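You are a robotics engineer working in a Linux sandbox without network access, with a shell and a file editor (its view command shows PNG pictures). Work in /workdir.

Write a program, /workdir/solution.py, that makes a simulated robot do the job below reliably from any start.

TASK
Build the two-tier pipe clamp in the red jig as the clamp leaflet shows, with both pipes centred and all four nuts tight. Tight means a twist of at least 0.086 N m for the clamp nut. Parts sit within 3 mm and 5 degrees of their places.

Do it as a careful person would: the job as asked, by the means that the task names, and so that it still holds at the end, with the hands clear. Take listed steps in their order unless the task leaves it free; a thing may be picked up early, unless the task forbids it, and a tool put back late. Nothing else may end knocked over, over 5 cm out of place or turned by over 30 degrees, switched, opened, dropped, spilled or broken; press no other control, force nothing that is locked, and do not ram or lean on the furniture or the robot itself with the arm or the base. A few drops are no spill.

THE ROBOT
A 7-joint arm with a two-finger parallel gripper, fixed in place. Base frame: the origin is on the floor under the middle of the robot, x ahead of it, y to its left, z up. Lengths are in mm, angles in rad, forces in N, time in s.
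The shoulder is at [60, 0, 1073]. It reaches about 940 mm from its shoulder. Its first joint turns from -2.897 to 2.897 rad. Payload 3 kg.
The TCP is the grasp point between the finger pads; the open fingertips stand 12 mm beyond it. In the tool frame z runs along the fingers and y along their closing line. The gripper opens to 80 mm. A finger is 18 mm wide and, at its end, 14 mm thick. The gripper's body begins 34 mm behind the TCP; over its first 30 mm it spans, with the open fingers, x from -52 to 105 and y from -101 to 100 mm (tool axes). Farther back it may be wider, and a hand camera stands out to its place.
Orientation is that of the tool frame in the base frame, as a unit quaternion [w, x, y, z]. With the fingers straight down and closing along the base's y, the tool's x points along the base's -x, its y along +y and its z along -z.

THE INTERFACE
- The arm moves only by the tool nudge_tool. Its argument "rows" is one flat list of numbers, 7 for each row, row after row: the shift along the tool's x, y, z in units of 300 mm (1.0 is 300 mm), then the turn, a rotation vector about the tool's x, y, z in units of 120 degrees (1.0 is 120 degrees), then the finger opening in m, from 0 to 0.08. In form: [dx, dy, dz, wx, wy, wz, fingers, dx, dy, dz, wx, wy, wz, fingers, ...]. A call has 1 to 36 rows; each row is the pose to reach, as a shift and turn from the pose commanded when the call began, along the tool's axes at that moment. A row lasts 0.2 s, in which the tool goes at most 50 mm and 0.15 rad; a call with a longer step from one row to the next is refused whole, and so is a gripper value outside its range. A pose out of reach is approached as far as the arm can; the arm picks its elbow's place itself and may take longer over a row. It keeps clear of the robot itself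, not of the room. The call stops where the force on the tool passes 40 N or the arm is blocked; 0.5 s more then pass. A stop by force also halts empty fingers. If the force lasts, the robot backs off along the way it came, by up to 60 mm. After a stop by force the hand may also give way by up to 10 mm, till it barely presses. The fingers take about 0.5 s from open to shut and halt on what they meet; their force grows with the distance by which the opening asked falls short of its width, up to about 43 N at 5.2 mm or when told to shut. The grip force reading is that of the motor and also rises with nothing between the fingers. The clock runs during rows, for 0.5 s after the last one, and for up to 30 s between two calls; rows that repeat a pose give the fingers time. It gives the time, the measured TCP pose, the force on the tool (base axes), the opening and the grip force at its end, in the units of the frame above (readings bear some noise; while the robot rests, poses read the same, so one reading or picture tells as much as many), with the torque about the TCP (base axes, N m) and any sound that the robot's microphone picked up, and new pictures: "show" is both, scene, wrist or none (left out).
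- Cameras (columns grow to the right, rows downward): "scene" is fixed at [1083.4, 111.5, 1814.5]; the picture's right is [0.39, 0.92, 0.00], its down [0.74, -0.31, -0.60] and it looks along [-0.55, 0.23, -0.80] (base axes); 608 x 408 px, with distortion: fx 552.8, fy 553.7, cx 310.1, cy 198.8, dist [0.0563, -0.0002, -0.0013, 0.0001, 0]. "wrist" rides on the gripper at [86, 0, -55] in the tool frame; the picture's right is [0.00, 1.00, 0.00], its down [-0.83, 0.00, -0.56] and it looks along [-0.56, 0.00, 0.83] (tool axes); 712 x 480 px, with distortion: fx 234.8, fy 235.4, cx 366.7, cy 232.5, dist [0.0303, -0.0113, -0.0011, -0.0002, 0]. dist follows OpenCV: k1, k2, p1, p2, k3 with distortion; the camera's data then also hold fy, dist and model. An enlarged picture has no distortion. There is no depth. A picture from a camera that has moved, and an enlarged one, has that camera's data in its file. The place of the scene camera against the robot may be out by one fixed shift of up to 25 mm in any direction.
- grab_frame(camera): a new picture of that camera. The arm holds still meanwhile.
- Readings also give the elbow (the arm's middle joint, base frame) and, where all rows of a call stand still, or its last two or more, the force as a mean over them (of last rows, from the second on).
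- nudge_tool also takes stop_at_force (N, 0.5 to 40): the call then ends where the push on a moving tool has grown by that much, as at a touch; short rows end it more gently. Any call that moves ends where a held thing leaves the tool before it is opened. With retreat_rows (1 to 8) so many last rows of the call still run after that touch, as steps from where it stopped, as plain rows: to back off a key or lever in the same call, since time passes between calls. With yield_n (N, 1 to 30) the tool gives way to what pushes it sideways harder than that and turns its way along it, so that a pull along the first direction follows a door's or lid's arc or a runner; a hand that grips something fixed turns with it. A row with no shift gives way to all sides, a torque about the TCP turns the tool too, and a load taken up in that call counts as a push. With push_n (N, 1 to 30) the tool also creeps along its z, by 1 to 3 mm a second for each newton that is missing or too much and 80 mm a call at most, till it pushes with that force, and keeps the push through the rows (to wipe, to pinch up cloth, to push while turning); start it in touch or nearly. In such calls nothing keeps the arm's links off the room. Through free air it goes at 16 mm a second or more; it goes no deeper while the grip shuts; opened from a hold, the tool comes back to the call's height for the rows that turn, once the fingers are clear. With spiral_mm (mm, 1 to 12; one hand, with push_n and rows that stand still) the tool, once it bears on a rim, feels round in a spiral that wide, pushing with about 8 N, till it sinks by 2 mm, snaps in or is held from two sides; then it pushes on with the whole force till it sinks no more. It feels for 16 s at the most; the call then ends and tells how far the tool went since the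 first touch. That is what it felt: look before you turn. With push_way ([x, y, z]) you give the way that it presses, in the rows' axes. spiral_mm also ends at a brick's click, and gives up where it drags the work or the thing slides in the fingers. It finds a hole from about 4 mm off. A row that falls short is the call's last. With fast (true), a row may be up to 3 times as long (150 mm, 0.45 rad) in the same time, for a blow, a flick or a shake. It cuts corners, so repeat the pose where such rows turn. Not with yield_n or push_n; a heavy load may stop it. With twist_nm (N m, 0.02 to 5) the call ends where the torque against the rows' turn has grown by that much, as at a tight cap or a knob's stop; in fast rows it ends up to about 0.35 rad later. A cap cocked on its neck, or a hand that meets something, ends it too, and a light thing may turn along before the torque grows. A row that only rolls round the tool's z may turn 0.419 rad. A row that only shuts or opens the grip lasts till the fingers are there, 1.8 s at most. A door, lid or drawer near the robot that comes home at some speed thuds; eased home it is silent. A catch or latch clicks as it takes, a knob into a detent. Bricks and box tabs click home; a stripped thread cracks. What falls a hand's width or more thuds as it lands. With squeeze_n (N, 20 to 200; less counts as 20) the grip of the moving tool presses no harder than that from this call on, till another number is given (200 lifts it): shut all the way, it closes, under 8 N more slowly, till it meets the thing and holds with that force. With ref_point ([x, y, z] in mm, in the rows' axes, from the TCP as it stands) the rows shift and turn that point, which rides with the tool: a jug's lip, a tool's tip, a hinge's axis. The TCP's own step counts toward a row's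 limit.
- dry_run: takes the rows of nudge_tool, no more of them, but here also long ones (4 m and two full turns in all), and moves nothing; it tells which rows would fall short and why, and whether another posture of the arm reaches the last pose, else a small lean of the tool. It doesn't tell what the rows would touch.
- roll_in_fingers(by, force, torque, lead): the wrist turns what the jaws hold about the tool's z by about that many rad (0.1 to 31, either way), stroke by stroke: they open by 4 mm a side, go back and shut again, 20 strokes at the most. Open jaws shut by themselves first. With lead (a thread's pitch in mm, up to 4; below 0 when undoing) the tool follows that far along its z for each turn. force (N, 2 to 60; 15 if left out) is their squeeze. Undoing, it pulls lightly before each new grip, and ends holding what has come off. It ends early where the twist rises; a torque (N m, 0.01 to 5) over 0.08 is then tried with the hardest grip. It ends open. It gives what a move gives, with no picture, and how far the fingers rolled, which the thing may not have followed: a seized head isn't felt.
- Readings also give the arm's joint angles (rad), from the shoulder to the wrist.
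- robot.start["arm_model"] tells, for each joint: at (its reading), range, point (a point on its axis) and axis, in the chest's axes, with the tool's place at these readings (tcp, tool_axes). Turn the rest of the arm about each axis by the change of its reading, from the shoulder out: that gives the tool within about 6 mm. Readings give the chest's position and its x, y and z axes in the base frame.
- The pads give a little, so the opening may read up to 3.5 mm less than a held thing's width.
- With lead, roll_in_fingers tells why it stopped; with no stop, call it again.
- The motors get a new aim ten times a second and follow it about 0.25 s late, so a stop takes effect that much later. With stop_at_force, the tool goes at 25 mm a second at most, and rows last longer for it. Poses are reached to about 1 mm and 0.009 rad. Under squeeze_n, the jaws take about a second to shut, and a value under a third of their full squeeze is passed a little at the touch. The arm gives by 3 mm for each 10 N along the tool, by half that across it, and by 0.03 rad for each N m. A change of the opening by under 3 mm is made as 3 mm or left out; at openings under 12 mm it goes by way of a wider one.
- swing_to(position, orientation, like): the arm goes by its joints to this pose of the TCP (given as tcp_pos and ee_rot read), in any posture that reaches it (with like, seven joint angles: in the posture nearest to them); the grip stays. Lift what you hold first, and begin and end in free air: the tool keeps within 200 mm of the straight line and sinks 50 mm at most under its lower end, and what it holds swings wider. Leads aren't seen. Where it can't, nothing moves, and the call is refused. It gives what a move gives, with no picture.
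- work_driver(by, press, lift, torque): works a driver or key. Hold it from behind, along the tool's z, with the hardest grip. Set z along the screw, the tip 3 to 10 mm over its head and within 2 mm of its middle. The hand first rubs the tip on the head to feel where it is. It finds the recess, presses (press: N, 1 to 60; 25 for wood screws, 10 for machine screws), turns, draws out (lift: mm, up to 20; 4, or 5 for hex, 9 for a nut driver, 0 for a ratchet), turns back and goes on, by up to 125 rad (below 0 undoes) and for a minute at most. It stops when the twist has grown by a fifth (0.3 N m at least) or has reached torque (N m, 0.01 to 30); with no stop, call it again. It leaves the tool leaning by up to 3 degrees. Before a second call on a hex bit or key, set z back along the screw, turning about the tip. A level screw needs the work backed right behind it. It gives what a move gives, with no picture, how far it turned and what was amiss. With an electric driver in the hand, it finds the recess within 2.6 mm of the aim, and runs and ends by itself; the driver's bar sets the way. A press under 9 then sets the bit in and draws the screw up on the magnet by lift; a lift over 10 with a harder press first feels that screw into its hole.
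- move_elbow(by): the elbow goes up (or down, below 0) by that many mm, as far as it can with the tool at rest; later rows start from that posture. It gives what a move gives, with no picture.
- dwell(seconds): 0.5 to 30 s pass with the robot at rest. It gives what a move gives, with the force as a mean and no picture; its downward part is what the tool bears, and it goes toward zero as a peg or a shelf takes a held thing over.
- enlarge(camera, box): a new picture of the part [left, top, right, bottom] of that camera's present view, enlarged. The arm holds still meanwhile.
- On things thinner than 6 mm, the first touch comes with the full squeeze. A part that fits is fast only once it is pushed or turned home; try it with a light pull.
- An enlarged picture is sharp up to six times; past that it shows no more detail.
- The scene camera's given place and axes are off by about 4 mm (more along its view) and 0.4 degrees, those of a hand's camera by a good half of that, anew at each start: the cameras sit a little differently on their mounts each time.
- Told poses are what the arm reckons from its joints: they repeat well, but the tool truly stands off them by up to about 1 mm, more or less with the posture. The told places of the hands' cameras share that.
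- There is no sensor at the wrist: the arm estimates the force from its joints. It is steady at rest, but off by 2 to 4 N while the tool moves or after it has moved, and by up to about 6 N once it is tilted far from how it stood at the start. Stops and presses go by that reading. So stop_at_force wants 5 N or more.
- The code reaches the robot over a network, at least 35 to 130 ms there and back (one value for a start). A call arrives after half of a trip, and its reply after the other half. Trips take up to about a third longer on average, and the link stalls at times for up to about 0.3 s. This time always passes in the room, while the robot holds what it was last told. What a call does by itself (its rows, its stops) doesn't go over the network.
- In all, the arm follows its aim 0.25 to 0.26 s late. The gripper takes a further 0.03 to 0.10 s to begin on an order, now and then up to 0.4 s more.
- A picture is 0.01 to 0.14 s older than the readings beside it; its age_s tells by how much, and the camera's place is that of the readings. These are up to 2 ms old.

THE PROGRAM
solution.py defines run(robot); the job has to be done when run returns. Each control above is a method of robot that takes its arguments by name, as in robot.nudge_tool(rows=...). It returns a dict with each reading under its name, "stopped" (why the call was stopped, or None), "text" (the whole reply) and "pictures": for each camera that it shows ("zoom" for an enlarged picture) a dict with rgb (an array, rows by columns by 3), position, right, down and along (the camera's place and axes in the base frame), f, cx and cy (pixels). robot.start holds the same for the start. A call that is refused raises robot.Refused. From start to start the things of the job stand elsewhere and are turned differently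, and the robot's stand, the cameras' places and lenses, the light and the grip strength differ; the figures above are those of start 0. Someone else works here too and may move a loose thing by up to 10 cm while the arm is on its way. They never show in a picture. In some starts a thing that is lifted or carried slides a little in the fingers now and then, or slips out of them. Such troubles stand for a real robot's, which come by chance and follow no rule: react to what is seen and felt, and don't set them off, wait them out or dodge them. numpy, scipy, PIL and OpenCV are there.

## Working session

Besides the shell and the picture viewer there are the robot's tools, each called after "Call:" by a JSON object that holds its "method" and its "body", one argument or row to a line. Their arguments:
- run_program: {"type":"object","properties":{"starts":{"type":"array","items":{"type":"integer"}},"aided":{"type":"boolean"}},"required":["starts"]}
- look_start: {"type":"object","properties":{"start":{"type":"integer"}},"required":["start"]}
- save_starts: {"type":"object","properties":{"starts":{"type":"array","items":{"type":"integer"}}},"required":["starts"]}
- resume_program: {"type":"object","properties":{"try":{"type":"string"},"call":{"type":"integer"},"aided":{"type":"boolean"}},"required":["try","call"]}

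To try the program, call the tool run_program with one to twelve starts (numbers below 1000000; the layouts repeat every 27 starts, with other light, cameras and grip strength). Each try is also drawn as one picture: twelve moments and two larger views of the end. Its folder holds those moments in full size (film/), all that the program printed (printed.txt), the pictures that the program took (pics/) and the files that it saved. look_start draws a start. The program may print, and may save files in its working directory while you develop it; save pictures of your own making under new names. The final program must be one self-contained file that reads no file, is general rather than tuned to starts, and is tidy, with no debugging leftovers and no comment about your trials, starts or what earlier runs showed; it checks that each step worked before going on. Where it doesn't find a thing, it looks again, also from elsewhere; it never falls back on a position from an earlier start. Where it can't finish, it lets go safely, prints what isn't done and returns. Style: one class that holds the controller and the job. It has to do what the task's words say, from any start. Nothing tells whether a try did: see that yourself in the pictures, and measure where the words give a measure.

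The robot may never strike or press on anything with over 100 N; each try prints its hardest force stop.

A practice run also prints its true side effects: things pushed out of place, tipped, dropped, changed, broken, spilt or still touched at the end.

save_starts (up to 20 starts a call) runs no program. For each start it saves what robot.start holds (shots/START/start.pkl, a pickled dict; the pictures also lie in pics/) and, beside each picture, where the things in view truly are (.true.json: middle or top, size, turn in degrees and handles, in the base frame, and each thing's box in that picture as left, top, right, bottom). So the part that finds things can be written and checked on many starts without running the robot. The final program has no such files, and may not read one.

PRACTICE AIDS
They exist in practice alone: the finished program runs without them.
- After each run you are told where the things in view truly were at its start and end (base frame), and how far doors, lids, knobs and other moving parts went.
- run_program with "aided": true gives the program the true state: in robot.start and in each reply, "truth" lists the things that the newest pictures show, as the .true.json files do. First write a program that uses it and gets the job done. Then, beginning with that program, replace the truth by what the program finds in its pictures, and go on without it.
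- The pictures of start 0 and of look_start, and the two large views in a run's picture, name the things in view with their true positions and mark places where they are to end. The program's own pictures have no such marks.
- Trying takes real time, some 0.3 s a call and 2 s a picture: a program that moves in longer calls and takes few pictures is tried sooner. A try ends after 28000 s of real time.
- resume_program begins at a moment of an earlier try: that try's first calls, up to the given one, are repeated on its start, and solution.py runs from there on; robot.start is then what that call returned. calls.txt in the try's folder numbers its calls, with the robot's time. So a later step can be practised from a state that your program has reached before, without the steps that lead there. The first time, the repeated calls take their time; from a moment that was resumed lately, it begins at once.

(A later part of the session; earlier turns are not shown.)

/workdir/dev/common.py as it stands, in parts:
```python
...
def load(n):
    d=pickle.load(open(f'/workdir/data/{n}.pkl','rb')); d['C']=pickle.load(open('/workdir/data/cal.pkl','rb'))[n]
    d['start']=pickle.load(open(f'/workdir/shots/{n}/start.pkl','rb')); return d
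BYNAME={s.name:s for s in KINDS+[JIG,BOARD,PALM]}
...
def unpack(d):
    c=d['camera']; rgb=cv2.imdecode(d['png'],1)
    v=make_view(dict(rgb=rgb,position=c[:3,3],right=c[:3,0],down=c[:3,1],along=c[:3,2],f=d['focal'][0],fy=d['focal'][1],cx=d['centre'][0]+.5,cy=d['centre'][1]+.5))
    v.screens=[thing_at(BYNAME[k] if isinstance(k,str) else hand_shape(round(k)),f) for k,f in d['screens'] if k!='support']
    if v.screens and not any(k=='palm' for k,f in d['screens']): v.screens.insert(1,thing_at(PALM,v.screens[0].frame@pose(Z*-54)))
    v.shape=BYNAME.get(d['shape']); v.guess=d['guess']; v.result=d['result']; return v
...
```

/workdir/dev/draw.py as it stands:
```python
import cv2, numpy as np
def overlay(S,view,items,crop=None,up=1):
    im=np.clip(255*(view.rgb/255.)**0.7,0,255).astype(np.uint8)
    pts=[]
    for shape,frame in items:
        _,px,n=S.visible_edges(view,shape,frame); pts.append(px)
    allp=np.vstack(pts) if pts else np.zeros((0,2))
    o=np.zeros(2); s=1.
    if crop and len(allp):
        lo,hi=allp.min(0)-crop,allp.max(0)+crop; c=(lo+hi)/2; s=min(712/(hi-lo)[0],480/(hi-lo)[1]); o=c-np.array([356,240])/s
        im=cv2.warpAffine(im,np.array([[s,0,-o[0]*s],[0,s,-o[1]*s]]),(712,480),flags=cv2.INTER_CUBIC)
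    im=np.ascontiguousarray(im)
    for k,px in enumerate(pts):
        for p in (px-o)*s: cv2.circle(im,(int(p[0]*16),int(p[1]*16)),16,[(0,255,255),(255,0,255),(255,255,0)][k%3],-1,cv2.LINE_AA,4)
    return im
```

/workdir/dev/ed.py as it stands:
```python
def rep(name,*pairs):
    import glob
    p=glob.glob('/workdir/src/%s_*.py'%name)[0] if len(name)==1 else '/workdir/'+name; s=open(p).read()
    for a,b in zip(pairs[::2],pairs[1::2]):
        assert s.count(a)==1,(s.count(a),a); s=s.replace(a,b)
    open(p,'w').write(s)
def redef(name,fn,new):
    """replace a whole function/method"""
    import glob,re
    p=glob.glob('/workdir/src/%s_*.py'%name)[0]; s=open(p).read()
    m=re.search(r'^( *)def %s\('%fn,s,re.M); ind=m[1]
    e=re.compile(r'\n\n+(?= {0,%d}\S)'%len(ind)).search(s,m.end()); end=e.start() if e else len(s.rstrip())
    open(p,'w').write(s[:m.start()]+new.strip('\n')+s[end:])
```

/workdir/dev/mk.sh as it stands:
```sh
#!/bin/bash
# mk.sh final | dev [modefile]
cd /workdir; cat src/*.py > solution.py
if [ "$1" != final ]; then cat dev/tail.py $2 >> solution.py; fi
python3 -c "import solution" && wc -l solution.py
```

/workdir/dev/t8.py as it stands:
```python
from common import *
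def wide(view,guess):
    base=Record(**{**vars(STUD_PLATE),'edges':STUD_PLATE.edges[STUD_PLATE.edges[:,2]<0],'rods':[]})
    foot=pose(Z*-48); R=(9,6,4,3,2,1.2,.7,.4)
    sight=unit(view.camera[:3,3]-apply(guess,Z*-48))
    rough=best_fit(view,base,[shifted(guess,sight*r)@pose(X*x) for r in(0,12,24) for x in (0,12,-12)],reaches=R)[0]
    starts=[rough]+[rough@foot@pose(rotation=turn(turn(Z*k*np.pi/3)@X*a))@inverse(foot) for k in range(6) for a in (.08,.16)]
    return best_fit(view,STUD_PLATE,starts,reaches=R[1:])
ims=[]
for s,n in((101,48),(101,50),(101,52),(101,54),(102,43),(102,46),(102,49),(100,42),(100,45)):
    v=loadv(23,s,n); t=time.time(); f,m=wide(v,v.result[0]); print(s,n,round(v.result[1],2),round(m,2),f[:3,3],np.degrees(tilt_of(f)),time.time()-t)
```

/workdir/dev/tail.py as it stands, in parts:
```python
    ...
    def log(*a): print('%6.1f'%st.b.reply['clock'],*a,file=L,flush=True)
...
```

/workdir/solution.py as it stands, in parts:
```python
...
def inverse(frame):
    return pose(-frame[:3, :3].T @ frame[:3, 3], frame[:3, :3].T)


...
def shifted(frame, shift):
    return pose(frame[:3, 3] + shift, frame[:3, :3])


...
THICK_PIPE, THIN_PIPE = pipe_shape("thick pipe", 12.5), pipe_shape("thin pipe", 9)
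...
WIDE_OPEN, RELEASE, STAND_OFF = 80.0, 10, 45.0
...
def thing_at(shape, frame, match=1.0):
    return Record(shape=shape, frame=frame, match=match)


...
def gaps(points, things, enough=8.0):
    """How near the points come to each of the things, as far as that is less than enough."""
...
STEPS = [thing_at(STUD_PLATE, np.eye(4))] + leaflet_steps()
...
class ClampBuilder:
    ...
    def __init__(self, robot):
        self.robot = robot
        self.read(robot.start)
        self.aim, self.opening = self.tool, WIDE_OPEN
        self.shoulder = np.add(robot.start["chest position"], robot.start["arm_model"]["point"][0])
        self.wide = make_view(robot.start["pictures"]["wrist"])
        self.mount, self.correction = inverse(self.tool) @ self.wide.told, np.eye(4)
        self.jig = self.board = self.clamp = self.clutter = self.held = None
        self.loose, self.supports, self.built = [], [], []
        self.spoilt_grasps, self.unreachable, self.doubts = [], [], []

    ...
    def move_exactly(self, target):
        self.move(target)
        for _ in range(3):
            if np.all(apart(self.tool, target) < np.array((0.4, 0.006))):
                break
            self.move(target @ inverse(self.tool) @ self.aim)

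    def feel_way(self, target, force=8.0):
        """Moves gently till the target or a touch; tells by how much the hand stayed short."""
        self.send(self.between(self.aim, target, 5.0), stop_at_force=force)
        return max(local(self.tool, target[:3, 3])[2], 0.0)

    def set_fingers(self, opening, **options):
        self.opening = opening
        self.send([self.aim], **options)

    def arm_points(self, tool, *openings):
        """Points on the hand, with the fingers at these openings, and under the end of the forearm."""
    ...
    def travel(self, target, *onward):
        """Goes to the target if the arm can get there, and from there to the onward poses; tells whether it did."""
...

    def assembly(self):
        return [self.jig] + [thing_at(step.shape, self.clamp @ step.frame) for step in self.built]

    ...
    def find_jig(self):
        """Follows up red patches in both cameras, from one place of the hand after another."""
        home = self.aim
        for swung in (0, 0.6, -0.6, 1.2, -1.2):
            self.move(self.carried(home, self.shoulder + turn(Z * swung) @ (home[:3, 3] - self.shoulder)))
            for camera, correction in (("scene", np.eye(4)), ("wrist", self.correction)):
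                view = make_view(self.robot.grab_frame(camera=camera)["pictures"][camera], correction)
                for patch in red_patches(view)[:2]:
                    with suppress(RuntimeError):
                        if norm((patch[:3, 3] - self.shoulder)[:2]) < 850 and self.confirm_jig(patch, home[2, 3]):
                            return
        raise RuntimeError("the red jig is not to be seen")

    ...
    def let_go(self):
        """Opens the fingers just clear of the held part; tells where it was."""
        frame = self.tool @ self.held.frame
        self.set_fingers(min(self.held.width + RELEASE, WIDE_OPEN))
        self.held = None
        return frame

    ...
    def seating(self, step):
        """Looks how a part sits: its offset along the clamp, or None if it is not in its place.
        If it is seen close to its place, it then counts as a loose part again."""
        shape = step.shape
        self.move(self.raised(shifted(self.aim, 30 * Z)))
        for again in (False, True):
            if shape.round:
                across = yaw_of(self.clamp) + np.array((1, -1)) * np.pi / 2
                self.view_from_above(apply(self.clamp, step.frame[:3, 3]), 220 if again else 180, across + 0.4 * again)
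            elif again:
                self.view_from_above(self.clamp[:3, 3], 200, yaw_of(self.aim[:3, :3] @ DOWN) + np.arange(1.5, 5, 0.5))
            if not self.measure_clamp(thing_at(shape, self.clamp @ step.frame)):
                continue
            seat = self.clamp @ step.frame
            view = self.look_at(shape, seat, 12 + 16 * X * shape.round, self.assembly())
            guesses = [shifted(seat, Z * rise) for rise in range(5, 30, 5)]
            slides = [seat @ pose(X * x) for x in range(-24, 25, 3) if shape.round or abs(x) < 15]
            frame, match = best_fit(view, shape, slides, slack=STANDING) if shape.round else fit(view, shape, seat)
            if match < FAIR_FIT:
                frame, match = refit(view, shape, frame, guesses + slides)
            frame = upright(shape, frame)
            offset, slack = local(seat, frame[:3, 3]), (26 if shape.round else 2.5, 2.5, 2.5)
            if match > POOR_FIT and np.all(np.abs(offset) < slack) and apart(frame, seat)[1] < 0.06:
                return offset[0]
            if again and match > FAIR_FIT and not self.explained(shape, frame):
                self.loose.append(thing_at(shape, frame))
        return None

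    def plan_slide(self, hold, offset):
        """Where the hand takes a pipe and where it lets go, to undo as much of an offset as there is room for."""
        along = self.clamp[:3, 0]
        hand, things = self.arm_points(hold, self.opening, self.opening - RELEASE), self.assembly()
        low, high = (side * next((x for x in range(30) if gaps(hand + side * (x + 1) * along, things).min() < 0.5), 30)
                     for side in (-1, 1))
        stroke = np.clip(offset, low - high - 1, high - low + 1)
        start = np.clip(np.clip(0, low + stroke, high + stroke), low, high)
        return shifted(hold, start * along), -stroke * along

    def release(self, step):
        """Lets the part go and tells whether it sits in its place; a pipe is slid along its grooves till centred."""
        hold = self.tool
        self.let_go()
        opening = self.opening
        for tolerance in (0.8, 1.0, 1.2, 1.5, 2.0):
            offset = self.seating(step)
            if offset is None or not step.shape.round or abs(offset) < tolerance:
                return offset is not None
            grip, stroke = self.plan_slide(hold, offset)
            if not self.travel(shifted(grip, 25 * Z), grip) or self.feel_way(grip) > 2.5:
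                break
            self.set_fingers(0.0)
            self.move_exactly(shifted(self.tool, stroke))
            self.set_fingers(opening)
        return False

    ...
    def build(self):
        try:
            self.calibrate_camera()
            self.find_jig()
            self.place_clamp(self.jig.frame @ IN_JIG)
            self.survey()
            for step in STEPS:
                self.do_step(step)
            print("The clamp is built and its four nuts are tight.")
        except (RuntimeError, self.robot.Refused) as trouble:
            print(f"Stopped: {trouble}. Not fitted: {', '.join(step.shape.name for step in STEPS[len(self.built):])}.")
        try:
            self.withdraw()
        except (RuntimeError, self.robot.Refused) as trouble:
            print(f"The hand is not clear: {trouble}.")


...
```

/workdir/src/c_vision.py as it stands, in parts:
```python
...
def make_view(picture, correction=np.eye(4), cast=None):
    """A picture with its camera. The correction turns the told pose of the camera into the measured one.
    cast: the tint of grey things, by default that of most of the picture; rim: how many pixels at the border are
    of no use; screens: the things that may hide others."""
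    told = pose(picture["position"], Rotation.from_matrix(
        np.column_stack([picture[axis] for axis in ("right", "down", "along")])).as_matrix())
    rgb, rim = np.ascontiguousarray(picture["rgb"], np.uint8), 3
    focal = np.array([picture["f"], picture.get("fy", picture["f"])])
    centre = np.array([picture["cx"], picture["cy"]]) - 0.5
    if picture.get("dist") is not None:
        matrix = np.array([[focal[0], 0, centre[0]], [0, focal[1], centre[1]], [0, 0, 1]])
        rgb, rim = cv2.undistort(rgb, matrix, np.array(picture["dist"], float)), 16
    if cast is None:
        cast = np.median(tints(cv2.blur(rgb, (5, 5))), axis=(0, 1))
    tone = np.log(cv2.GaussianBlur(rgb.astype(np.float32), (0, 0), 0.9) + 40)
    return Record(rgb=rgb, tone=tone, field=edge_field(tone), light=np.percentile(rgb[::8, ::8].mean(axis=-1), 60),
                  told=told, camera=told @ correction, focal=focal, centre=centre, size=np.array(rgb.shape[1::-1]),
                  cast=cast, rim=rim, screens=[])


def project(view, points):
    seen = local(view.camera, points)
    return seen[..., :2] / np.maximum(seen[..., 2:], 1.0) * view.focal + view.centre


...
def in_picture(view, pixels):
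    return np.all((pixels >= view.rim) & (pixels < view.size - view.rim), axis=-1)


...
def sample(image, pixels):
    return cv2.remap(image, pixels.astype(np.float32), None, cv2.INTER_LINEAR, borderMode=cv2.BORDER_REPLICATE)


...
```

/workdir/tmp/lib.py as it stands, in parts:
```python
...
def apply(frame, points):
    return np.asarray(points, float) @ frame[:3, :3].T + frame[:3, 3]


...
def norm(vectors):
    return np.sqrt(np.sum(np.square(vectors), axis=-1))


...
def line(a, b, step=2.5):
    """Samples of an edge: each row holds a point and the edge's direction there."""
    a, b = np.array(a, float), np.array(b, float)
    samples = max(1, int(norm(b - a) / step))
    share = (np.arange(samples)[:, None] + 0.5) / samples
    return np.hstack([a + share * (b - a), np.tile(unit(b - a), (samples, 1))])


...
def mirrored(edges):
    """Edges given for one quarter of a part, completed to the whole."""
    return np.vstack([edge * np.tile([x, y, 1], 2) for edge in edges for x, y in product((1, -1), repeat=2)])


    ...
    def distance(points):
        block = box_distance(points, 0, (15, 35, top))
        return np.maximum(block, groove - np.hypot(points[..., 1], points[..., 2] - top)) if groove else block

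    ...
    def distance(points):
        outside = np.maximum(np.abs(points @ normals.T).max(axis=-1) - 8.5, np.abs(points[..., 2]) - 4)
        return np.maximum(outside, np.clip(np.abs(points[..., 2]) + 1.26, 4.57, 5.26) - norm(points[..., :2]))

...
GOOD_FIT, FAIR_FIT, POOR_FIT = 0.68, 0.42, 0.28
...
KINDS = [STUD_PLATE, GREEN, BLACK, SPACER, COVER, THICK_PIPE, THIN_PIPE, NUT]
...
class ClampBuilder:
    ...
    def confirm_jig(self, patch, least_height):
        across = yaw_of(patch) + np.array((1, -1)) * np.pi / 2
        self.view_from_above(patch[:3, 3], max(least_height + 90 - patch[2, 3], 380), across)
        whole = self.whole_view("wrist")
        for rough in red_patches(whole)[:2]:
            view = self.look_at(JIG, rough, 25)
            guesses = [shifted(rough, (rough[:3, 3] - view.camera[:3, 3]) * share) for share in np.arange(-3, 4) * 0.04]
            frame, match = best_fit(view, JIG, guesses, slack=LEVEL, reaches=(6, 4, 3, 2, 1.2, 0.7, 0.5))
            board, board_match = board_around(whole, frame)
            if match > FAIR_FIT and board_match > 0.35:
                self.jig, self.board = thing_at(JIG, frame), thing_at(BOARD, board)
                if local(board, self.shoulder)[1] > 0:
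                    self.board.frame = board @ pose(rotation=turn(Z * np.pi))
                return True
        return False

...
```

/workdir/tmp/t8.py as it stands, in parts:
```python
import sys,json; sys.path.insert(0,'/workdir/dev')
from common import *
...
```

```bash
cd /workdir && cat > tmp/e1.py <<'E'
import sys; sys.path.insert(0,'/workdir/dev')
from ed import *
rep('c','float)), 16','float)), 12')
rep('f','if match > FAIR_FIT and board_match > 0.35:','if min(match, board_match) > FAIR_FIT:')
E
python3 tmp/e1.py; python3 tmp/t8.py | head -4
grep -h "best_fit fingers" runs/02*/log.txt runs/019*/log.txt | awk '{print $5}' | sort | head -8 | tr '\n' ' '
cat > tmp/t6.py <<'E'
import sys; sys.path.insert(0,'/workdir/dev')
from common import *
seen={}
for d in sorted(glob.glob('runs/0*')):
    r=int(d[5:8]); s=int(d.split('start')[1])
    if r>=17 and len(glob.glob(d+'/v*.pkl'))>25: seen[s]=(r,d)
out=[]
cube0=np.stack(np.meshgrid(*[np.linspace(-0.96, 0.96, 15)] * 3), axis=-1).reshape(-1, 3)
for s,(r,d) in seen.items():
    for f in sorted(glob.glob(d+'/v*.pkl'))[:60]:
        p=pickle.load(open(f,'rb')); shape=BYNAME.get(p['shape'])
        if shape is None or p['result'][1]<.6 or shape.colour not in('steel','black'): continue
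        if norm(p['camera'][:3,3]-p['result'][0][:3,3])<230: continue
        view=unpack(p); frame=p['result'][0]
        cube=cube0*shape.half
        corner = np.r_[shape.half[:2] + 10, shape.face]
        ring = mirrored([line(corner * start, corner, 8) for start in ((0, 1, 1), (1, 0, 1))])[:, :3]
        body = cube[shape.distance(cube) < (-3 if shape.round else -0.8)]
        pixels = [project(view, apply(frame, points)) for points in (body, ring)]
        inside, around = (sample(view.rgb, some[in_picture(view, some)][None])[0] + 1.0 for some in pixels)
        colour = np.median(inside, axis=0)
        so=np.divide(*np.percentile(inside.mean(axis=1), (92, 8))) if shape.round else np.mean(norm(np.log(around / colour)) > 0.12)
        out.append((shape.name,colour.mean()/view.light,so,s))
for k in KINDS:
    a=np.array([o[1:] for o in out if o[0]==k.name])
    if len(a): print('%-20s'%k.name,len(a),np.percentile(a[:,0],(0,1,5,50,95,99,100)),np.percentile(a[:,1],(0,1,5,50,100)))
E
python3 tmp/t6.py
```

```text
72
[[130.     2.     0.69  -1.16  -0.13  15.5   -0.11]
 [ 93.     2.     0.71  -0.43  -0.23  15.5   -0.04]
 [106.     2.     0.72   1.69   0.78  15.5    0.07]
m0.69 m0.73 m0.73 m0.74 m0.74 m0.75 m0.76 m0.76 stud plate           71 [1.16 1.17 1.21 1.39 1.52 1.55 1.58] [0.91 0.91 0.91 0.96 1.  ]
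black half shell     257 [0.32 0.33 0.36 0.52 0.6  0.62 0.66] [0.97 1.   1.   1.   1.  ]
silver cover plate   220 [1.38 1.4  1.45 1.7  1.91 1.97 2.  ] [1. 1. 1. 1. 1.]
thick pipe           55 [0.5  0.9  1.28 1.59 1.73 1.78 1.78] [1.45 1.58 1.71 1.89 9.08]
thin pipe            64 [1.08 1.1  1.21 1.53 1.71 1.76 1.76] [1.06 1.22 1.47 1.76 2.43]
nut                  278 [0.9  0.92 1.04 1.17 1.55 1.63 1.67] [0.   0.14 0.62 1.   1.  ]
```

```bash
cd /workdir && cat > tmp/e1.py <<'E'
import sys; sys.path.insert(0,'/workdir/dev')
from ed import *
redef('f','assembly','''
    def assembly(self, without=None):
        steps = [step for step in self.built if step is not without]
        return [self.jig] + [thing_at(step.shape, self.clamp @ step.frame) for step in steps]
''')
redef('f','plan_slide','''
    def plan_slide(self, step, offset):
        """Where the hand takes a pipe and how it slides it, to undo as much of an offset as there is room for."""
        hold, along = self.clamp @ self.pipe_hold, self.clamp[:3, 0]
        hand, things = self.arm_points(hold, self.opening, self.opening - RELEASE), self.assembly(step)
        low, high = (side * next((x for x in range(30) if gaps(hand + side * (x + 1) * along, things).min() < 0.5), 30)
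                     for side in (-1, 1))
        stroke = np.clip(offset, low - high - 1, high - low + 1)
        start = np.clip(np.clip(0, low + stroke, high + stroke), low, high)
        return shifted(hold, start * along), -stroke * along
''')
redef('f','release','''
    def centre_pipe(self, step, tolerances):
        """Slides the last laid pipe along its grooves till it is seen centred; tells whether it is."""
        opening = 2 * step.shape.half[1] + RELEASE
        for tolerance in tolerances:
            offset = self.seating(step)
            if offset is None or abs(offset) < tolerance:
                return offset is not None
            self.opening = opening
            grip, stroke = self.plan_slide(step, offset)
            if not self.travel(shifted(grip, 25 * Z), grip) or self.feel_way(grip) > 2.5:
                break
            self.set_fingers(0.0)
            self.move_exactly(shifted(self.tool, stroke))
            self.set_fingers(opening)
        return False

    def release(self, step):
        """Lets the part go and tells whether it sits in its place."""
        self.let_go()
        if not step.shape.round:
            return self.seating(step) is not None
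        self.pipe_hold = inverse(self.clamp) @ self.tool
        return self.centre_pipe(step, (0.8, 1.0, 1.2, 1.5, 2.0))
''')
rep('f','self.clutter = self.held = None','self.clutter = self.held = self.pipe_hold = None',
'12 + 16 * X * shape.round, self.assembly())','12 + 16 * X * shape.round, self.assembly(step))',
'''            print("The clamp is built and its four nuts are tight.")
        except (RuntimeError, self.robot.Refused) as trouble:
            print(f"Stopped: {trouble}. Not fitted: {', '.join(step.shape.name for step in STEPS[len(self.built):])}.")
''','''            if not self.centre_pipe(next(step for step in STEPS if step.shape is THIN_PIPE), [2.5] * 4):
                raise RuntimeError("the last look does not show the thin pipe centred")
            print("The clamp is built and its four nuts are tight.")
        except (RuntimeError, self.robot.Refused) as trouble:
            left = ", ".join(step.shape.name for step in STEPS[len(self.built):])
            print(f"Stopped: {trouble}. Parts not fitted: {left or 'none'}.")
''')
rep('f','''            self.move_exactly(shifted(self.tool, stroke))
            self.set_fingers(opening)
''','''            with suppress(RuntimeError):
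                self.move_exactly(shifted(self.tool, stroke))
            self.set_fingers(opening)
''')
E
python3 tmp/e1.py; cat > dev/m_lastpipe.py <<'E'
MAXSET,MAXREAL=30,14000
def MODE(b,log):
    rng=np.random.default_rng(int(b.wide.rgb.sum())); centre,seating=b.centre_pipe,b.seating; seen=[]
    def centre2(step,tol):
        if len(b.built)<len(STEPS): return centre(step,tol)
        d=rng.uniform(3.5,6)*rng.choice([-1,1]); log('INJECT',d)
        def s2(st):
            r=seating(st); seen.append(None if r is None else round(float(r),2)); return None if r is None else r-d*(len(seen)==1)
        b.seating=s2; centre(step,[.1]); r=centre(step,tol); print('shift %.1f'%d,seen); return r
    b.centre_pipe=centre2; b.build()
E
dev/mk.sh dev dev/m_lastpipe.py; awk 'length>120' src/*.py
```

```text
1734 solution.py
```

Call:
{"method": "run_program", "body": {
  "starts": [127,128,138,139,140,141,142,143]
}}

```text
start 127: the program ran to its end; ended at 1106 s after 649 calls; force stops 0; side effects: none; picture: runs/029_start127/film.png
truly, at the start (base frame, mm): red clamp jig middle [156.0, 531.0, 760.0], turned -5.0 degrees; stud plate middle [166.0, 641.0, 807.0], turned -5.0 degrees; green half shell middle [9.0, 382.0, 759.0], turned 17.0 degrees; green half shell middle [-49.0, 439.0, 759.0], turned -5.0 degrees; thick steel pipe middle [145.0, 417.0, 761.0], turned -96.0 degrees; green half shell middle [-108.0, 445.0, 759.0], turned -5.0 degrees; green half shell middle [21.0, 538.0, 759.0], turned -5.0 degrees; gold spacer plate middle [280.0, 409.0, 759.0], turned -5.0 degrees; gold spacer plate middle [340.0, 404.0, 759.0], turned -5.0 degrees; black half shell middle [-39.0, 544.0, 757.0], turned -5.0 degrees; black half shell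 middle [-193.0, 462.0, 748.0], turned 119.0 degrees; thin steel pipe middle [355.0, 623.0, 758.0], turned 85.0 degrees; black half shell middle [30.0, 643.0, 757.0], turned -5.0 degrees; black half shell middle [-30.0, 649.0, 757.0], turned -5.0 degrees; silver cover plate middle [289.0, 509.0, 760.0], turned -5.0 degrees; silver cover plate middle [349.0, 503.0, 760.0], turned -5.0 degrees
truly, at the end (base frame, mm): red clamp jig middle [156.0, 531.0, 760.0], turned -6.0 degrees; stud plate middle [156.0, 531.0, 815.0], turned -5.0 degrees; green half shell middle [107.0, 536.0, 782.0], turned 175.0 degrees; green half shell middle [205.0, 527.0, 782.0], turned -5.0 degrees; thick steel pipe middle [156.0, 532.0, 791.0], turned 85.0 degrees; green half shell middle [206.0, 527.0, 802.0], turned -6.0 degrees; green half shell middle [106.0, 536.0, 802.0], turned -5.0 degrees; gold spacer plate middle [106.0, 535.0, 814.0], turned -5.0 degrees; gold spacer plate middle [206.0, 527.0, 814.0], turned -6.0 degrees; black half shell middle [106.0, 536.0, 824.0], turned -6.0 degrees; black half shell middle [206.0, 526.0, 824.0], turned -6.0 degrees; thin steel pipe middle [156.0, 531.0, 832.0], turned -96.0 degrees; black half shell middle [106.0, 536.0, 840.0], turned -5.0 degrees; black half shell middle [206.0, 526.0, 840.0], turned -5.0 degrees; silver cover plate middle [107.0, 537.0, 851.0], turned -5.0 degrees; silver cover plate middle [205.0, 526.0, 851.0], turned -6.0 degrees
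Going for the black half shell again: the hand met something on its way to the black half shell.
Going for the nut again: the nut could not be fitted as it was held.
shift 5.9 [-0.19, 6.12, -0.2]
The clamp is built and its four nuts are tight.
built 19 real 3847 ['9:the hand met something on its way to the black half shell', '18:staged']

start 128: the program ran to its end; ended at 2549 s after 1862 calls; force stops 0; side effects: none; picture: runs/029_start128/film.png
truly, at the start (base frame, mm): red clamp jig middle [441.0, 425.0, 760.0], turned -4.0 degrees; stud plate middle [449.0, 535.0, 807.0], turned -4.0 degrees; green half shell middle [308.0, 266.0, 757.0], turned 105.0 degrees; green half shell middle [246.0, 340.0, 759.0], turned -87.0 degrees; thick steel pipe middle [433.0, 311.0, 761.0], turned -95.0 degrees; green half shell middle [179.0, 334.0, 759.0], turned -4.0 degrees; green half shell middle [306.0, 430.0, 759.0], turned -4.0 degrees; gold spacer plate middle [568.0, 306.0, 759.0], turned -4.0 degrees; gold spacer plate middle [628.0, 301.0, 759.0], turned -4.0 degrees; black half shell middle [72.0, 309.0, 748.0], turned -127.0 degrees; black half shell middle [206.0, 601.0, 757.0], turned 159.0 degrees; thin steel pipe middle [639.0, 521.0, 758.0], turned 86.0 degrees; black half shell middle [314.0, 535.0, 757.0], turned -4.0 degrees; black half shell middle [254.0, 539.0, 757.0], turned -4.0 degrees; silver cover plate middle [575.0, 406.0, 760.0], turned -4.0 degrees; silver cover plate middle [635.0, 401.0, 760.0], turned -4.0 degrees
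truly, at the end (base frame, mm): red clamp jig middle [442.0, 425.0, 760.0], turned -4.0 degrees; stud plate middle [484.0, 310.0, 784.0], turned 1.0 degrees; green half shell middle [433.0, 342.0, 784.0], turned -179.0 degrees; green half shell middle [533.0, 343.0, 784.0], turned -179.0 degrees; thick steel pipe middle [466.0, 332.0, 784.0], turned 91.0 degrees; green half shell middle [534.0, 323.0, 784.0], turned 1.0 degrees; green half shell middle [433.0, 322.0, 784.0], turned 1.0 degrees; gold spacer plate middle [433.0, 310.0, 784.0], turned 1.0 degrees; gold spacer plate middle [534.0, 311.0, 784.0], turned 1.0 degrees; black half shell middle [534.0, 301.0, 784.0], turned -179.0 degrees; black half shell middle [435.0, 300.0, 784.0], turned -179.0 degrees; thin steel pipe middle [481.0, 292.0, 784.0], turned 90.0 degrees; black half shell middle [434.0, 284.0, 784.0], turned 1.0 degrees; black half shell middle [534.0, 282.0, 784.0], turned 2.0 degrees; silver cover plate middle [434.0, 272.0, 785.0], turned 1.0 degrees; silver cover plate middle [535.0, 271.0, 784.0], turned 2.0 degrees
Going for the nut again: the nut has fallen off its stud.
Going for the nut again: stopped in row 3: the held thing left the tool.
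Going for the nut again: stopped in row 1: the held thing left the tool.
Going for the nut again: stopped in row 2: the held thing left the tool.
Going for the nut again: stopped in row 7: the held thing left the tool.
Going for the nut again: the nut could not be fitted as it was held.
Going for the nut again: the jig was no longer where it had been seen.
Going for the nut again: the jig was no longer where it had been seen.
Going for the nut again: the jig was no longer where it had been seen.
Going for the nut again: the jig was no longer where it had been seen.
Going for the nut again: the jig was no longer where it had been seen.
Stopped: the jig was no longer where it had been seen. Parts not fitted: nut, nut, nut, nut.
built 15 real 5227 ['15:the nut has fallen off its stud', '15:slip', '15:slip', '15:slip', '15:slip', '15:staged', '15:the jig was no longer where it had been seen', '15:the jig was no longer where it had been seen', '15:the jig was no longer where it had been seen', '15:the jig was no longer where it had been seen', '15:the jig was no longer where it had been seen', '15:the jig was no longer where it had been seen']

start 138: the program ran to its end; ended at 1266 s after 777 calls; force stops 0; side effects: none; picture: runs/029_start138/film.png
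truly, at the start (base frame, mm): red clamp jig middle [250.0, 650.0, 760.0], turned 6.0 degrees; stud plate middle [239.0, 760.0, 807.0], turned 6.0 degrees; green half shell middle [126.0, 537.0, 759.0], turned 6.0 degrees; green half shell middle [-55.0, 759.0, 759.0], turned -116.0 degrees; thick steel pipe middle [261.0, 536.0, 761.0], turned -85.0 degrees; green half shell middle [6.0, 516.0, 759.0], turned 6.0 degrees; green half shell middle [116.0, 632.0, 759.0], turned 6.0 degrees; gold spacer plate middle [395.0, 554.0, 759.0], turned 6.0 degrees; gold spacer plate middle [454.0, 560.0, 759.0], turned 6.0 degrees; black half shell middle [-10.0, 664.0, 757.0], turned 145.0 degrees; black half shell middle [-95.0, 470.0, 748.0], turned 8.0 degrees; thin steel pipe middle [428.0, 778.0, 758.0], turned 96.0 degrees; black half shell middle [106.0, 737.0, 757.0], turned 6.0 degrees; black half shell middle [46.0, 731.0, 757.0], turned 6.0 degrees; silver cover plate middle [385.0, 653.0, 760.0], turned 6.0 degrees; silver cover plate middle [445.0, 659.0, 760.0], turned 6.0 degrees
truly, at the end (base frame, mm): red clamp jig middle [250.0, 650.0, 760.0], turned 5.0 degrees; stud plate middle [251.0, 650.0, 815.0], turned 5.0 degrees; green half shell middle [300.0, 654.0, 782.0], turned 5.0 degrees; green half shell middle [200.0, 645.0, 782.0], turned -175.0 degrees; thick steel pipe middle [251.0, 650.0, 791.0], turned 95.0 degrees; green half shell middle [201.0, 645.0, 802.0], turned 5.0 degrees; green half shell middle [301.0, 654.0, 802.0], turned 5.0 degrees; gold spacer plate middle [300.0, 654.0, 814.0], turned 6.0 degrees; gold spacer plate middle [200.0, 645.0, 814.0], turned 5.0 degrees; black half shell middle [300.0, 655.0, 824.0], turned 5.0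 degrees; black half shell middle [200.0, 645.0, 824.0], turned 5.0 degrees; thin steel pipe middle [249.0, 650.0, 831.0], turned 95.0 degrees; black half shell middle [301.0, 655.0, 840.0], turned 5.0 degrees; black half shell middle [201.0, 645.0, 840.0], turned 5.0 degrees; silver cover plate middle [300.0, 654.0, 851.0], turned 4.0 degrees; silver cover plate middle [201.0, 646.0, 851.0], turned 6.0 degrees
Going for the green half shell again: stopped in row 4: the held thing left the tool.
Going for the thin pipe again: the thin pipe could not be fitted as it was held.
Going for the nut again: the nut could not be fitted as it was held.
Going for the nut again: the nut could not be fitted as it was held.
Going for the nut again: the nut was no longer where it had been seen.
Going for the nut again: the nut could not be fitted as it was held.
shift 4.9 [0.4, 6.43, -2.38]
The clamp is built and its four nuts are tight.
built 19 real 4119 ['4:slip', '10:staged', '15:staged', '17:staged', '17:gone', '18:staged']

start 139: the program ran to its end; ended at 1143 s after 661 calls; force stops 0; side effects: none; picture: runs/029_start139/film.png
truly, at the start (base frame, mm): red clamp jig middle [203.0, 594.0, 760.0], turned 6.0 degrees; stud plate middle [192.0, 704.0, 807.0], turned 6.0 degrees; green half shell middle [80.0, 471.0, 759.0], turned 6.0 degrees; green half shell middle [20.0, 465.0, 759.0], turned 6.0 degrees; thick steel pipe middle [215.0, 480.0, 761.0], turned -85.0 degrees; green half shell middle [-39.0, 459.0, 759.0], turned 6.0 degrees; green half shell middle [69.0, 575.0, 759.0], turned 6.0 degrees; gold spacer plate middle [349.0, 499.0, 759.0], turned 6.0 degrees; gold spacer plate middle [408.0, 505.0, 759.0], turned 6.0 degrees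; black half shell middle [-146.0, 504.0, 748.0], turned -15.0 degrees; black half shell middle [-131.0, 409.0, 748.0], turned -99.0 degrees; thin steel pipe middle [381.0, 724.0, 758.0], turned 96.0 degrees; black half shell middle [58.0, 680.0, 757.0], turned 6.0 degrees; black half shell middle [-1.0, 674.0, 757.0], turned 6.0 degrees; silver cover plate middle [338.0, 599.0, 760.0], turned 6.0 degrees; silver cover plate middle [398.0, 605.0, 760.0], turned 6.0 degrees
truly, at the end (base frame, mm): red clamp jig middle [203.0, 594.0, 760.0], turned 6.0 degrees; stud plate middle [204.0, 595.0, 815.0], turned 6.0 degrees; green half shell middle [254.0, 600.0, 782.0], turned 6.0 degrees; green half shell middle [154.0, 589.0, 782.0], turned 6.0 degrees; thick steel pipe middle [204.0, 594.0, 791.0], turned -84.0 degrees; green half shell middle [154.0, 590.0, 802.0], turned 6.0 degrees; green half shell middle [254.0, 600.0, 802.0], turned 6.0 degrees; gold spacer plate middle [254.0, 599.0, 814.0], turned 6.0 degrees; gold spacer plate middle [154.0, 590.0, 814.0], turned 6.0 degrees; black half shell middle [254.0, 600.0, 824.0], turned -175.0 degrees; black half shell middle [153.0, 590.0, 824.0], turned -174.0 degrees; thin steel pipe middle [204.0, 595.0, 831.0], turned 96.0 degrees; black half shell middle [253.0, 600.0, 840.0], turned 5.0 degrees; black half shell middle [154.0, 590.0, 840.0], turned 6.0 degrees; silver cover plate middle [253.0, 599.0, 851.0], turned 6.0 degrees; silver cover plate middle [154.0, 589.0, 851.0], turned 6.0 degrees
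Going for the nut again: the nut could not be fitted as it was held.
Going for the nut again: the nut could not be fitted as it was held.
shift -4.5 [-0.17, -4.2, -0.5]
The clamp is built and its four nuts are tight.
built 19 real 4050 ['17:staged', '18:staged']

start 140: the program ran to its end; ended at 1167 s after 650 calls; force stops 0; side effects: none; picture: runs/029_start140/film.png
truly, at the start (base frame, mm): red clamp jig middle [237.0, 441.0, 760.0], turned -1.0 degrees; stud plate middle [239.0, 551.0, 807.0], turned -1.0 degrees; green half shell middle [101.0, 333.0, 759.0], turned -1.0 degrees; green half shell middle [-112.0, 392.0, 750.0], turned -15.0 degrees; thick steel pipe middle [236.0, 326.0, 761.0], turned -91.0 degrees; green half shell middle [-19.0, 335.0, 759.0], turned -1.0 degrees; green half shell middle [102.0, 438.0, 759.0], turned -1.0 degrees; gold spacer plate middle [371.0, 329.0, 759.0], turned -1.0 degrees; gold spacer plate middle [431.0, 329.0, 759.0], turned -1.0 degrees; black half shell middle [55.0, 348.0, 757.0], turned 5.0 degrees; black half shell middle [-93.0, 308.0, 752.0], turned -70.0 degrees; thin steel pipe middle [429.0, 549.0, 758.0], turned 89.0 degrees; black half shell middle [104.0, 543.0, 757.0], turned -1.0 degrees; black half shell middle [44.0, 544.0, 757.0], turned -1.0 degrees; silver cover plate middle [372.0, 429.0, 760.0], turned -1.0 degrees; silver cover plate middle [432.0, 428.0, 760.0], turned -1.0 degrees
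truly, at the end (base frame, mm): red clamp jig middle [238.0, 441.0, 760.0], turned -1.0 degrees; stud plate middle [238.0, 441.0, 815.0], turned -2.0 degrees; green half shell middle [188.0, 442.0, 782.0], turned -1.0 degrees; green half shell middle [288.0, 440.0, 782.0], turned 179.0 degrees; thick steel pipe middle [237.0, 441.0, 791.0], turned 89.0 degrees; green half shell middle [287.0, 440.0, 802.0], turned -2.0 degrees; green half shell middle [188.0, 442.0, 802.0], turned -1.0 degrees; gold spacer plate middle [187.0, 443.0, 814.0], turned -2.0 degrees; gold spacer plate middle [287.0, 439.0, 814.0], turned -2.0 degrees; black half shell middle [187.0, 443.0, 824.0], turned -2.0 degrees; black half shell middle [288.0, 440.0, 824.0], turned -2.0 degrees; thin steel pipe middle [238.0, 441.0, 831.0], turned 88.0 degrees; black half shell middle [187.0, 443.0, 840.0], turned -1.0 degrees; black half shell middle [288.0, 440.0, 840.0], turned -2.0 degrees; silver cover plate middle [187.0, 442.0, 851.0], turned -2.0 degrees; silver cover plate middle [287.0, 439.0, 851.0], turned -2.0 degrees
Going for the gold spacer plate again: the arm fell short.
shift 3.7 [0.18, 3.59, 0.01]
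The clamp is built and its four nuts are tight.
built 19 real 4018 ['6:the arm fell short']

start 141: the program ran to its end; ended at 1122 s after 650 calls; force stops 0; side effects: none; picture: runs/029_start141/film.png
truly, at the start (base frame, mm): red clamp jig middle [450.0, 528.0, 760.0], turned -43.0 degrees; stud plate middle [525.0, 608.0, 807.0], turned -43.0 degrees; green half shell middle [222.0, 504.0, 755.0], turned 47.0 degrees; green half shell middle [262.0, 663.0, 759.0], turned 82.0 degrees; thick steel pipe middle [371.0, 444.0, 761.0], turned -134.0 degrees; green half shell middle [189.0, 622.0, 759.0], turned -43.0 degrees; green half shell middle [348.0, 616.0, 759.0], turned -43.0 degrees; gold spacer plate middle [473.0, 355.0, 759.0], turned -43.0 degrees; gold spacer plate middle [517.0, 314.0, 759.0], turned -43.0 degrees; black half shell middle [166.0, 737.0, 748.0], turned 106.0 degrees; black half shell middle [296.0, 781.0, 757.0], turned 86.0 degrees; thin steel pipe middle [664.0, 478.0, 758.0], turned 47.0 degrees; black half shell middle [420.0, 693.0, 757.0], turned -43.0 degrees; black half shell middle [376.0, 734.0, 757.0], turned -43.0 degrees; silver cover plate middle [542.0, 428.0, 760.0], turned -43.0 degrees; silver cover plate middle [585.0, 387.0, 760.0], turned -43.0 degrees
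truly, at the end (base frame, mm): red clamp jig middle [450.0, 527.0, 760.0], turned -43.0 degrees; stud plate middle [450.0, 527.0, 815.0], turned -43.0 degrees; green half shell middle [414.0, 561.0, 782.0], turned 137.0 degrees; green half shell middle [487.0, 492.0, 782.0], turned 137.0 degrees; thick steel pipe middle [450.0, 527.0, 791.0], turned 47.0 degrees; green half shell middle [487.0, 493.0, 802.0], turned -43.0 degrees; green half shell middle [414.0, 560.0, 802.0], turned -44.0 degrees; gold spacer plate middle [414.0, 562.0, 814.0], turned -45.0 degrees; gold spacer plate middle [487.0, 492.0, 814.0], turned -42.0 degrees; black half shell middle [486.0, 492.0, 824.0], turned 137.0 degrees; black half shell middle [414.0, 560.0, 824.0], turned 137.0 degrees; thin steel pipe middle [450.0, 526.0, 831.0], turned 47.0 degrees; black half shell middle [414.0, 561.0, 840.0], turned -43.0 degrees; black half shell middle [487.0, 491.0, 840.0], turned -43.0 degrees; silver cover plate middle [414.0, 561.0, 851.0], turned -43.0 degrees; silver cover plate middle [487.0, 492.0, 851.0], turned -42.0 degrees
Going for the green half shell again: the fingers missed the green half shell.
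Going for the green half shell again: the green half shell was no longer where it had been seen.
Going for the nut again: the nut could not be fitted as it was held.
shift -6.0 [2.5, -6.98, 0.57]
The clamp is built and its four nuts are tight.
built 19 real 3898 ['2:the fingers missed the green half shell', '2:gone', '17:staged']

start 142: the program ran to its end; ended at 1049 s after 627 calls; force stops 0; side effects: none; picture: runs/029_start142/film.png
truly, at the start (base frame, mm): red clamp jig middle [201.0, 488.0, 760.0], turned 6.0 degrees; stud plate middle [190.0, 597.0, 807.0], turned 6.0 degrees; green half shell middle [76.0, 337.0, 759.0], turned -84.0 degrees; green half shell middle [-161.0, 359.0, 750.0], turned -61.0 degrees; thick steel pipe middle [213.0, 373.0, 761.0], turned -85.0 degrees; green half shell middle [-41.0, 352.0, 759.0], turned 6.0 degrees; green half shell middle [67.0, 469.0, 759.0], turned 6.0 degrees; gold spacer plate middle [347.0, 392.0, 759.0], turned 6.0 degrees; gold spacer plate middle [407.0, 398.0, 759.0], turned 6.0 degrees; thin steel pipe middle [379.0, 617.0, 758.0], turned 96.0 degrees; black half shell middle [57.0, 573.0, 757.0], turned 6.0 degrees; black half shell middle [-3.0, 567.0, 757.0], turned 6.0 degrees; silver cover plate middle [337.0, 492.0, 760.0], turned 6.0 degrees; silver cover plate middle [396.0, 498.0, 760.0], turned 6.0 degrees; clamp nut middle [570.0, 522.0, 744.0], turned 177.0 degrees; clamp nut middle [552.0, 619.0, 744.0], turned -126.0 degrees
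truly, at the end (base frame, mm): red clamp jig middle [202.0, 488.0, 760.0], turned 6.0 degrees; stud plate middle [201.0, 488.0, 815.0], turned 5.0 degrees; green half shell middle [252.0, 492.0, 782.0], turned -175.0 degrees; green half shell middle [152.0, 483.0, 782.0], turned 5.0 degrees; thick steel pipe middle [202.0, 487.0, 791.0], turned -85.0 degrees; green half shell middle [151.0, 483.0, 802.0], turned 5.0 degrees; green half shell middle [251.0, 492.0, 802.0], turned 5.0 degrees; gold spacer plate middle [250.0, 492.0, 814.0], turned 5.0 degrees; gold spacer plate middle [151.0, 483.0, 814.0], turned 5.0 degrees; black half shell middle [251.0, 492.0, 824.0], turned -175.0 degrees; black half shell middle [152.0, 483.0, 824.0], turned 5.0 degrees; thin steel pipe middle [201.0, 488.0, 831.0], turned 95.0 degrees; black half shell middle [250.0, 492.0, 840.0], turned 5.0 degrees; black half shell middle [152.0, 483.0, 840.0], turned 5.0 degrees; silver cover plate middle [251.0, 492.0, 851.0], turned 6.0 degrees; silver cover plate middle [152.0, 484.0, 851.0], turned 6.0 degrees
Going for the nut again: the fingers missed the nut.
Going for the nut again: the nut was no longer where it had been seen.
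shift -5.9 [1.56, -6.36, 0.17]
The clamp is built and its four nuts are tight.
built 19 real 3841 ['16:the fingers missed the nut', '16:gone']

start 143: the program ran to its end; ended at 1191 s after 759 calls; force stops 0; side effects: none; picture: runs/029_start143/film.png
truly, at the start (base frame, mm): red clamp jig middle [238.0, 542.0, 760.0], turned 176.0 degrees; stud plate middle [212.0, 657.0, 807.0], turned 6.0 degrees; green half shell middle [104.0, 403.0, 759.0], turned -129.0 degrees; green half shell middle [29.0, 399.0, 759.0], turned -176.0 degrees; thick steel pipe middle [237.0, 433.0, 761.0], turned -84.0 degrees; green half shell middle [-17.0, 410.0, 759.0], turned 6.0 degrees; green half shell middle [90.0, 528.0, 759.0], turned 6.0 degrees; gold spacer plate middle [370.0, 453.0, 759.0], turned 6.0 degrees; gold spacer plate middle [430.0, 459.0, 759.0], turned 6.0 degrees; black half shell middle [-73.0, 654.0, 757.0], turned 77.0 degrees; black half shell middle [18.0, 527.0, 757.0], turned 143.0 degrees; thin steel pipe middle [401.0, 678.0, 758.0], turned 96.0 degrees; black half shell middle [79.0, 632.0, 757.0], turned 6.0 degrees; black half shell middle [19.0, 626.0, 757.0], turned 6.0 degrees; silver cover plate middle [359.0, 552.0, 760.0], turned 6.0 degrees; silver cover plate middle [419.0, 559.0, 760.0], turned 6.0 degrees
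truly, at the end (base frame, mm): red clamp jig middle [238.0, 542.0, 760.0], turned 176.0 degrees; stud plate middle [238.0, 541.0, 815.0], turned -4.0 degrees; green half shell middle [188.0, 545.0, 782.0], turned 176.0 degrees; green half shell middle [288.0, 537.0, 782.0], turned 176.0 degrees; thick steel pipe middle [238.0, 541.0, 791.0], turned -94.0 degrees; green half shell middle [288.0, 537.0, 802.0], turned -4.0 degrees; green half shell middle [188.0, 545.0, 802.0], turned -3.0 degrees; gold spacer plate middle [187.0, 545.0, 814.0], turned -4.0 degrees; gold spacer plate middle [288.0, 537.0, 814.0], turned -5.0 degrees; black half shell middle [288.0, 538.0, 824.0], turned -4.0 degrees; black half shell middle [187.0, 545.0, 824.0], turned 176.0 degrees; thin steel pipe middle [238.0, 541.0, 831.0], turned -94.0 degrees; black half shell middle [187.0, 545.0, 840.0], turned -4.0 degrees; black half shell middle [287.0, 538.0, 840.0], turned -5.0 degrees; silver cover plate middle [188.0, 546.0, 851.0], turned -3.0 degrees; silver cover plate middle [287.0, 538.0, 851.0], turned -5.0 degrees
Going for the black half shell again: stopped in row 4: the held thing left the tool.
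Going for the nut again: the nut could not be fitted as it was held.
Going for the nut again: the nut could not be fitted as it was held.
Going for the nut again: the nut could not be fitted as it was held.
Going for the nut again: the nut could not be fitted as it was held.
Going for the nut again: the nut could not be fitted as it was held.
shift 4.1 [0.55, 4.29, -0.27]
The clamp is built and its four nuts are tight.
built 19 real 4124 ['12:slip', '16:staged', '16:staged', '17:staged', '18:staged', '18:staged']
```

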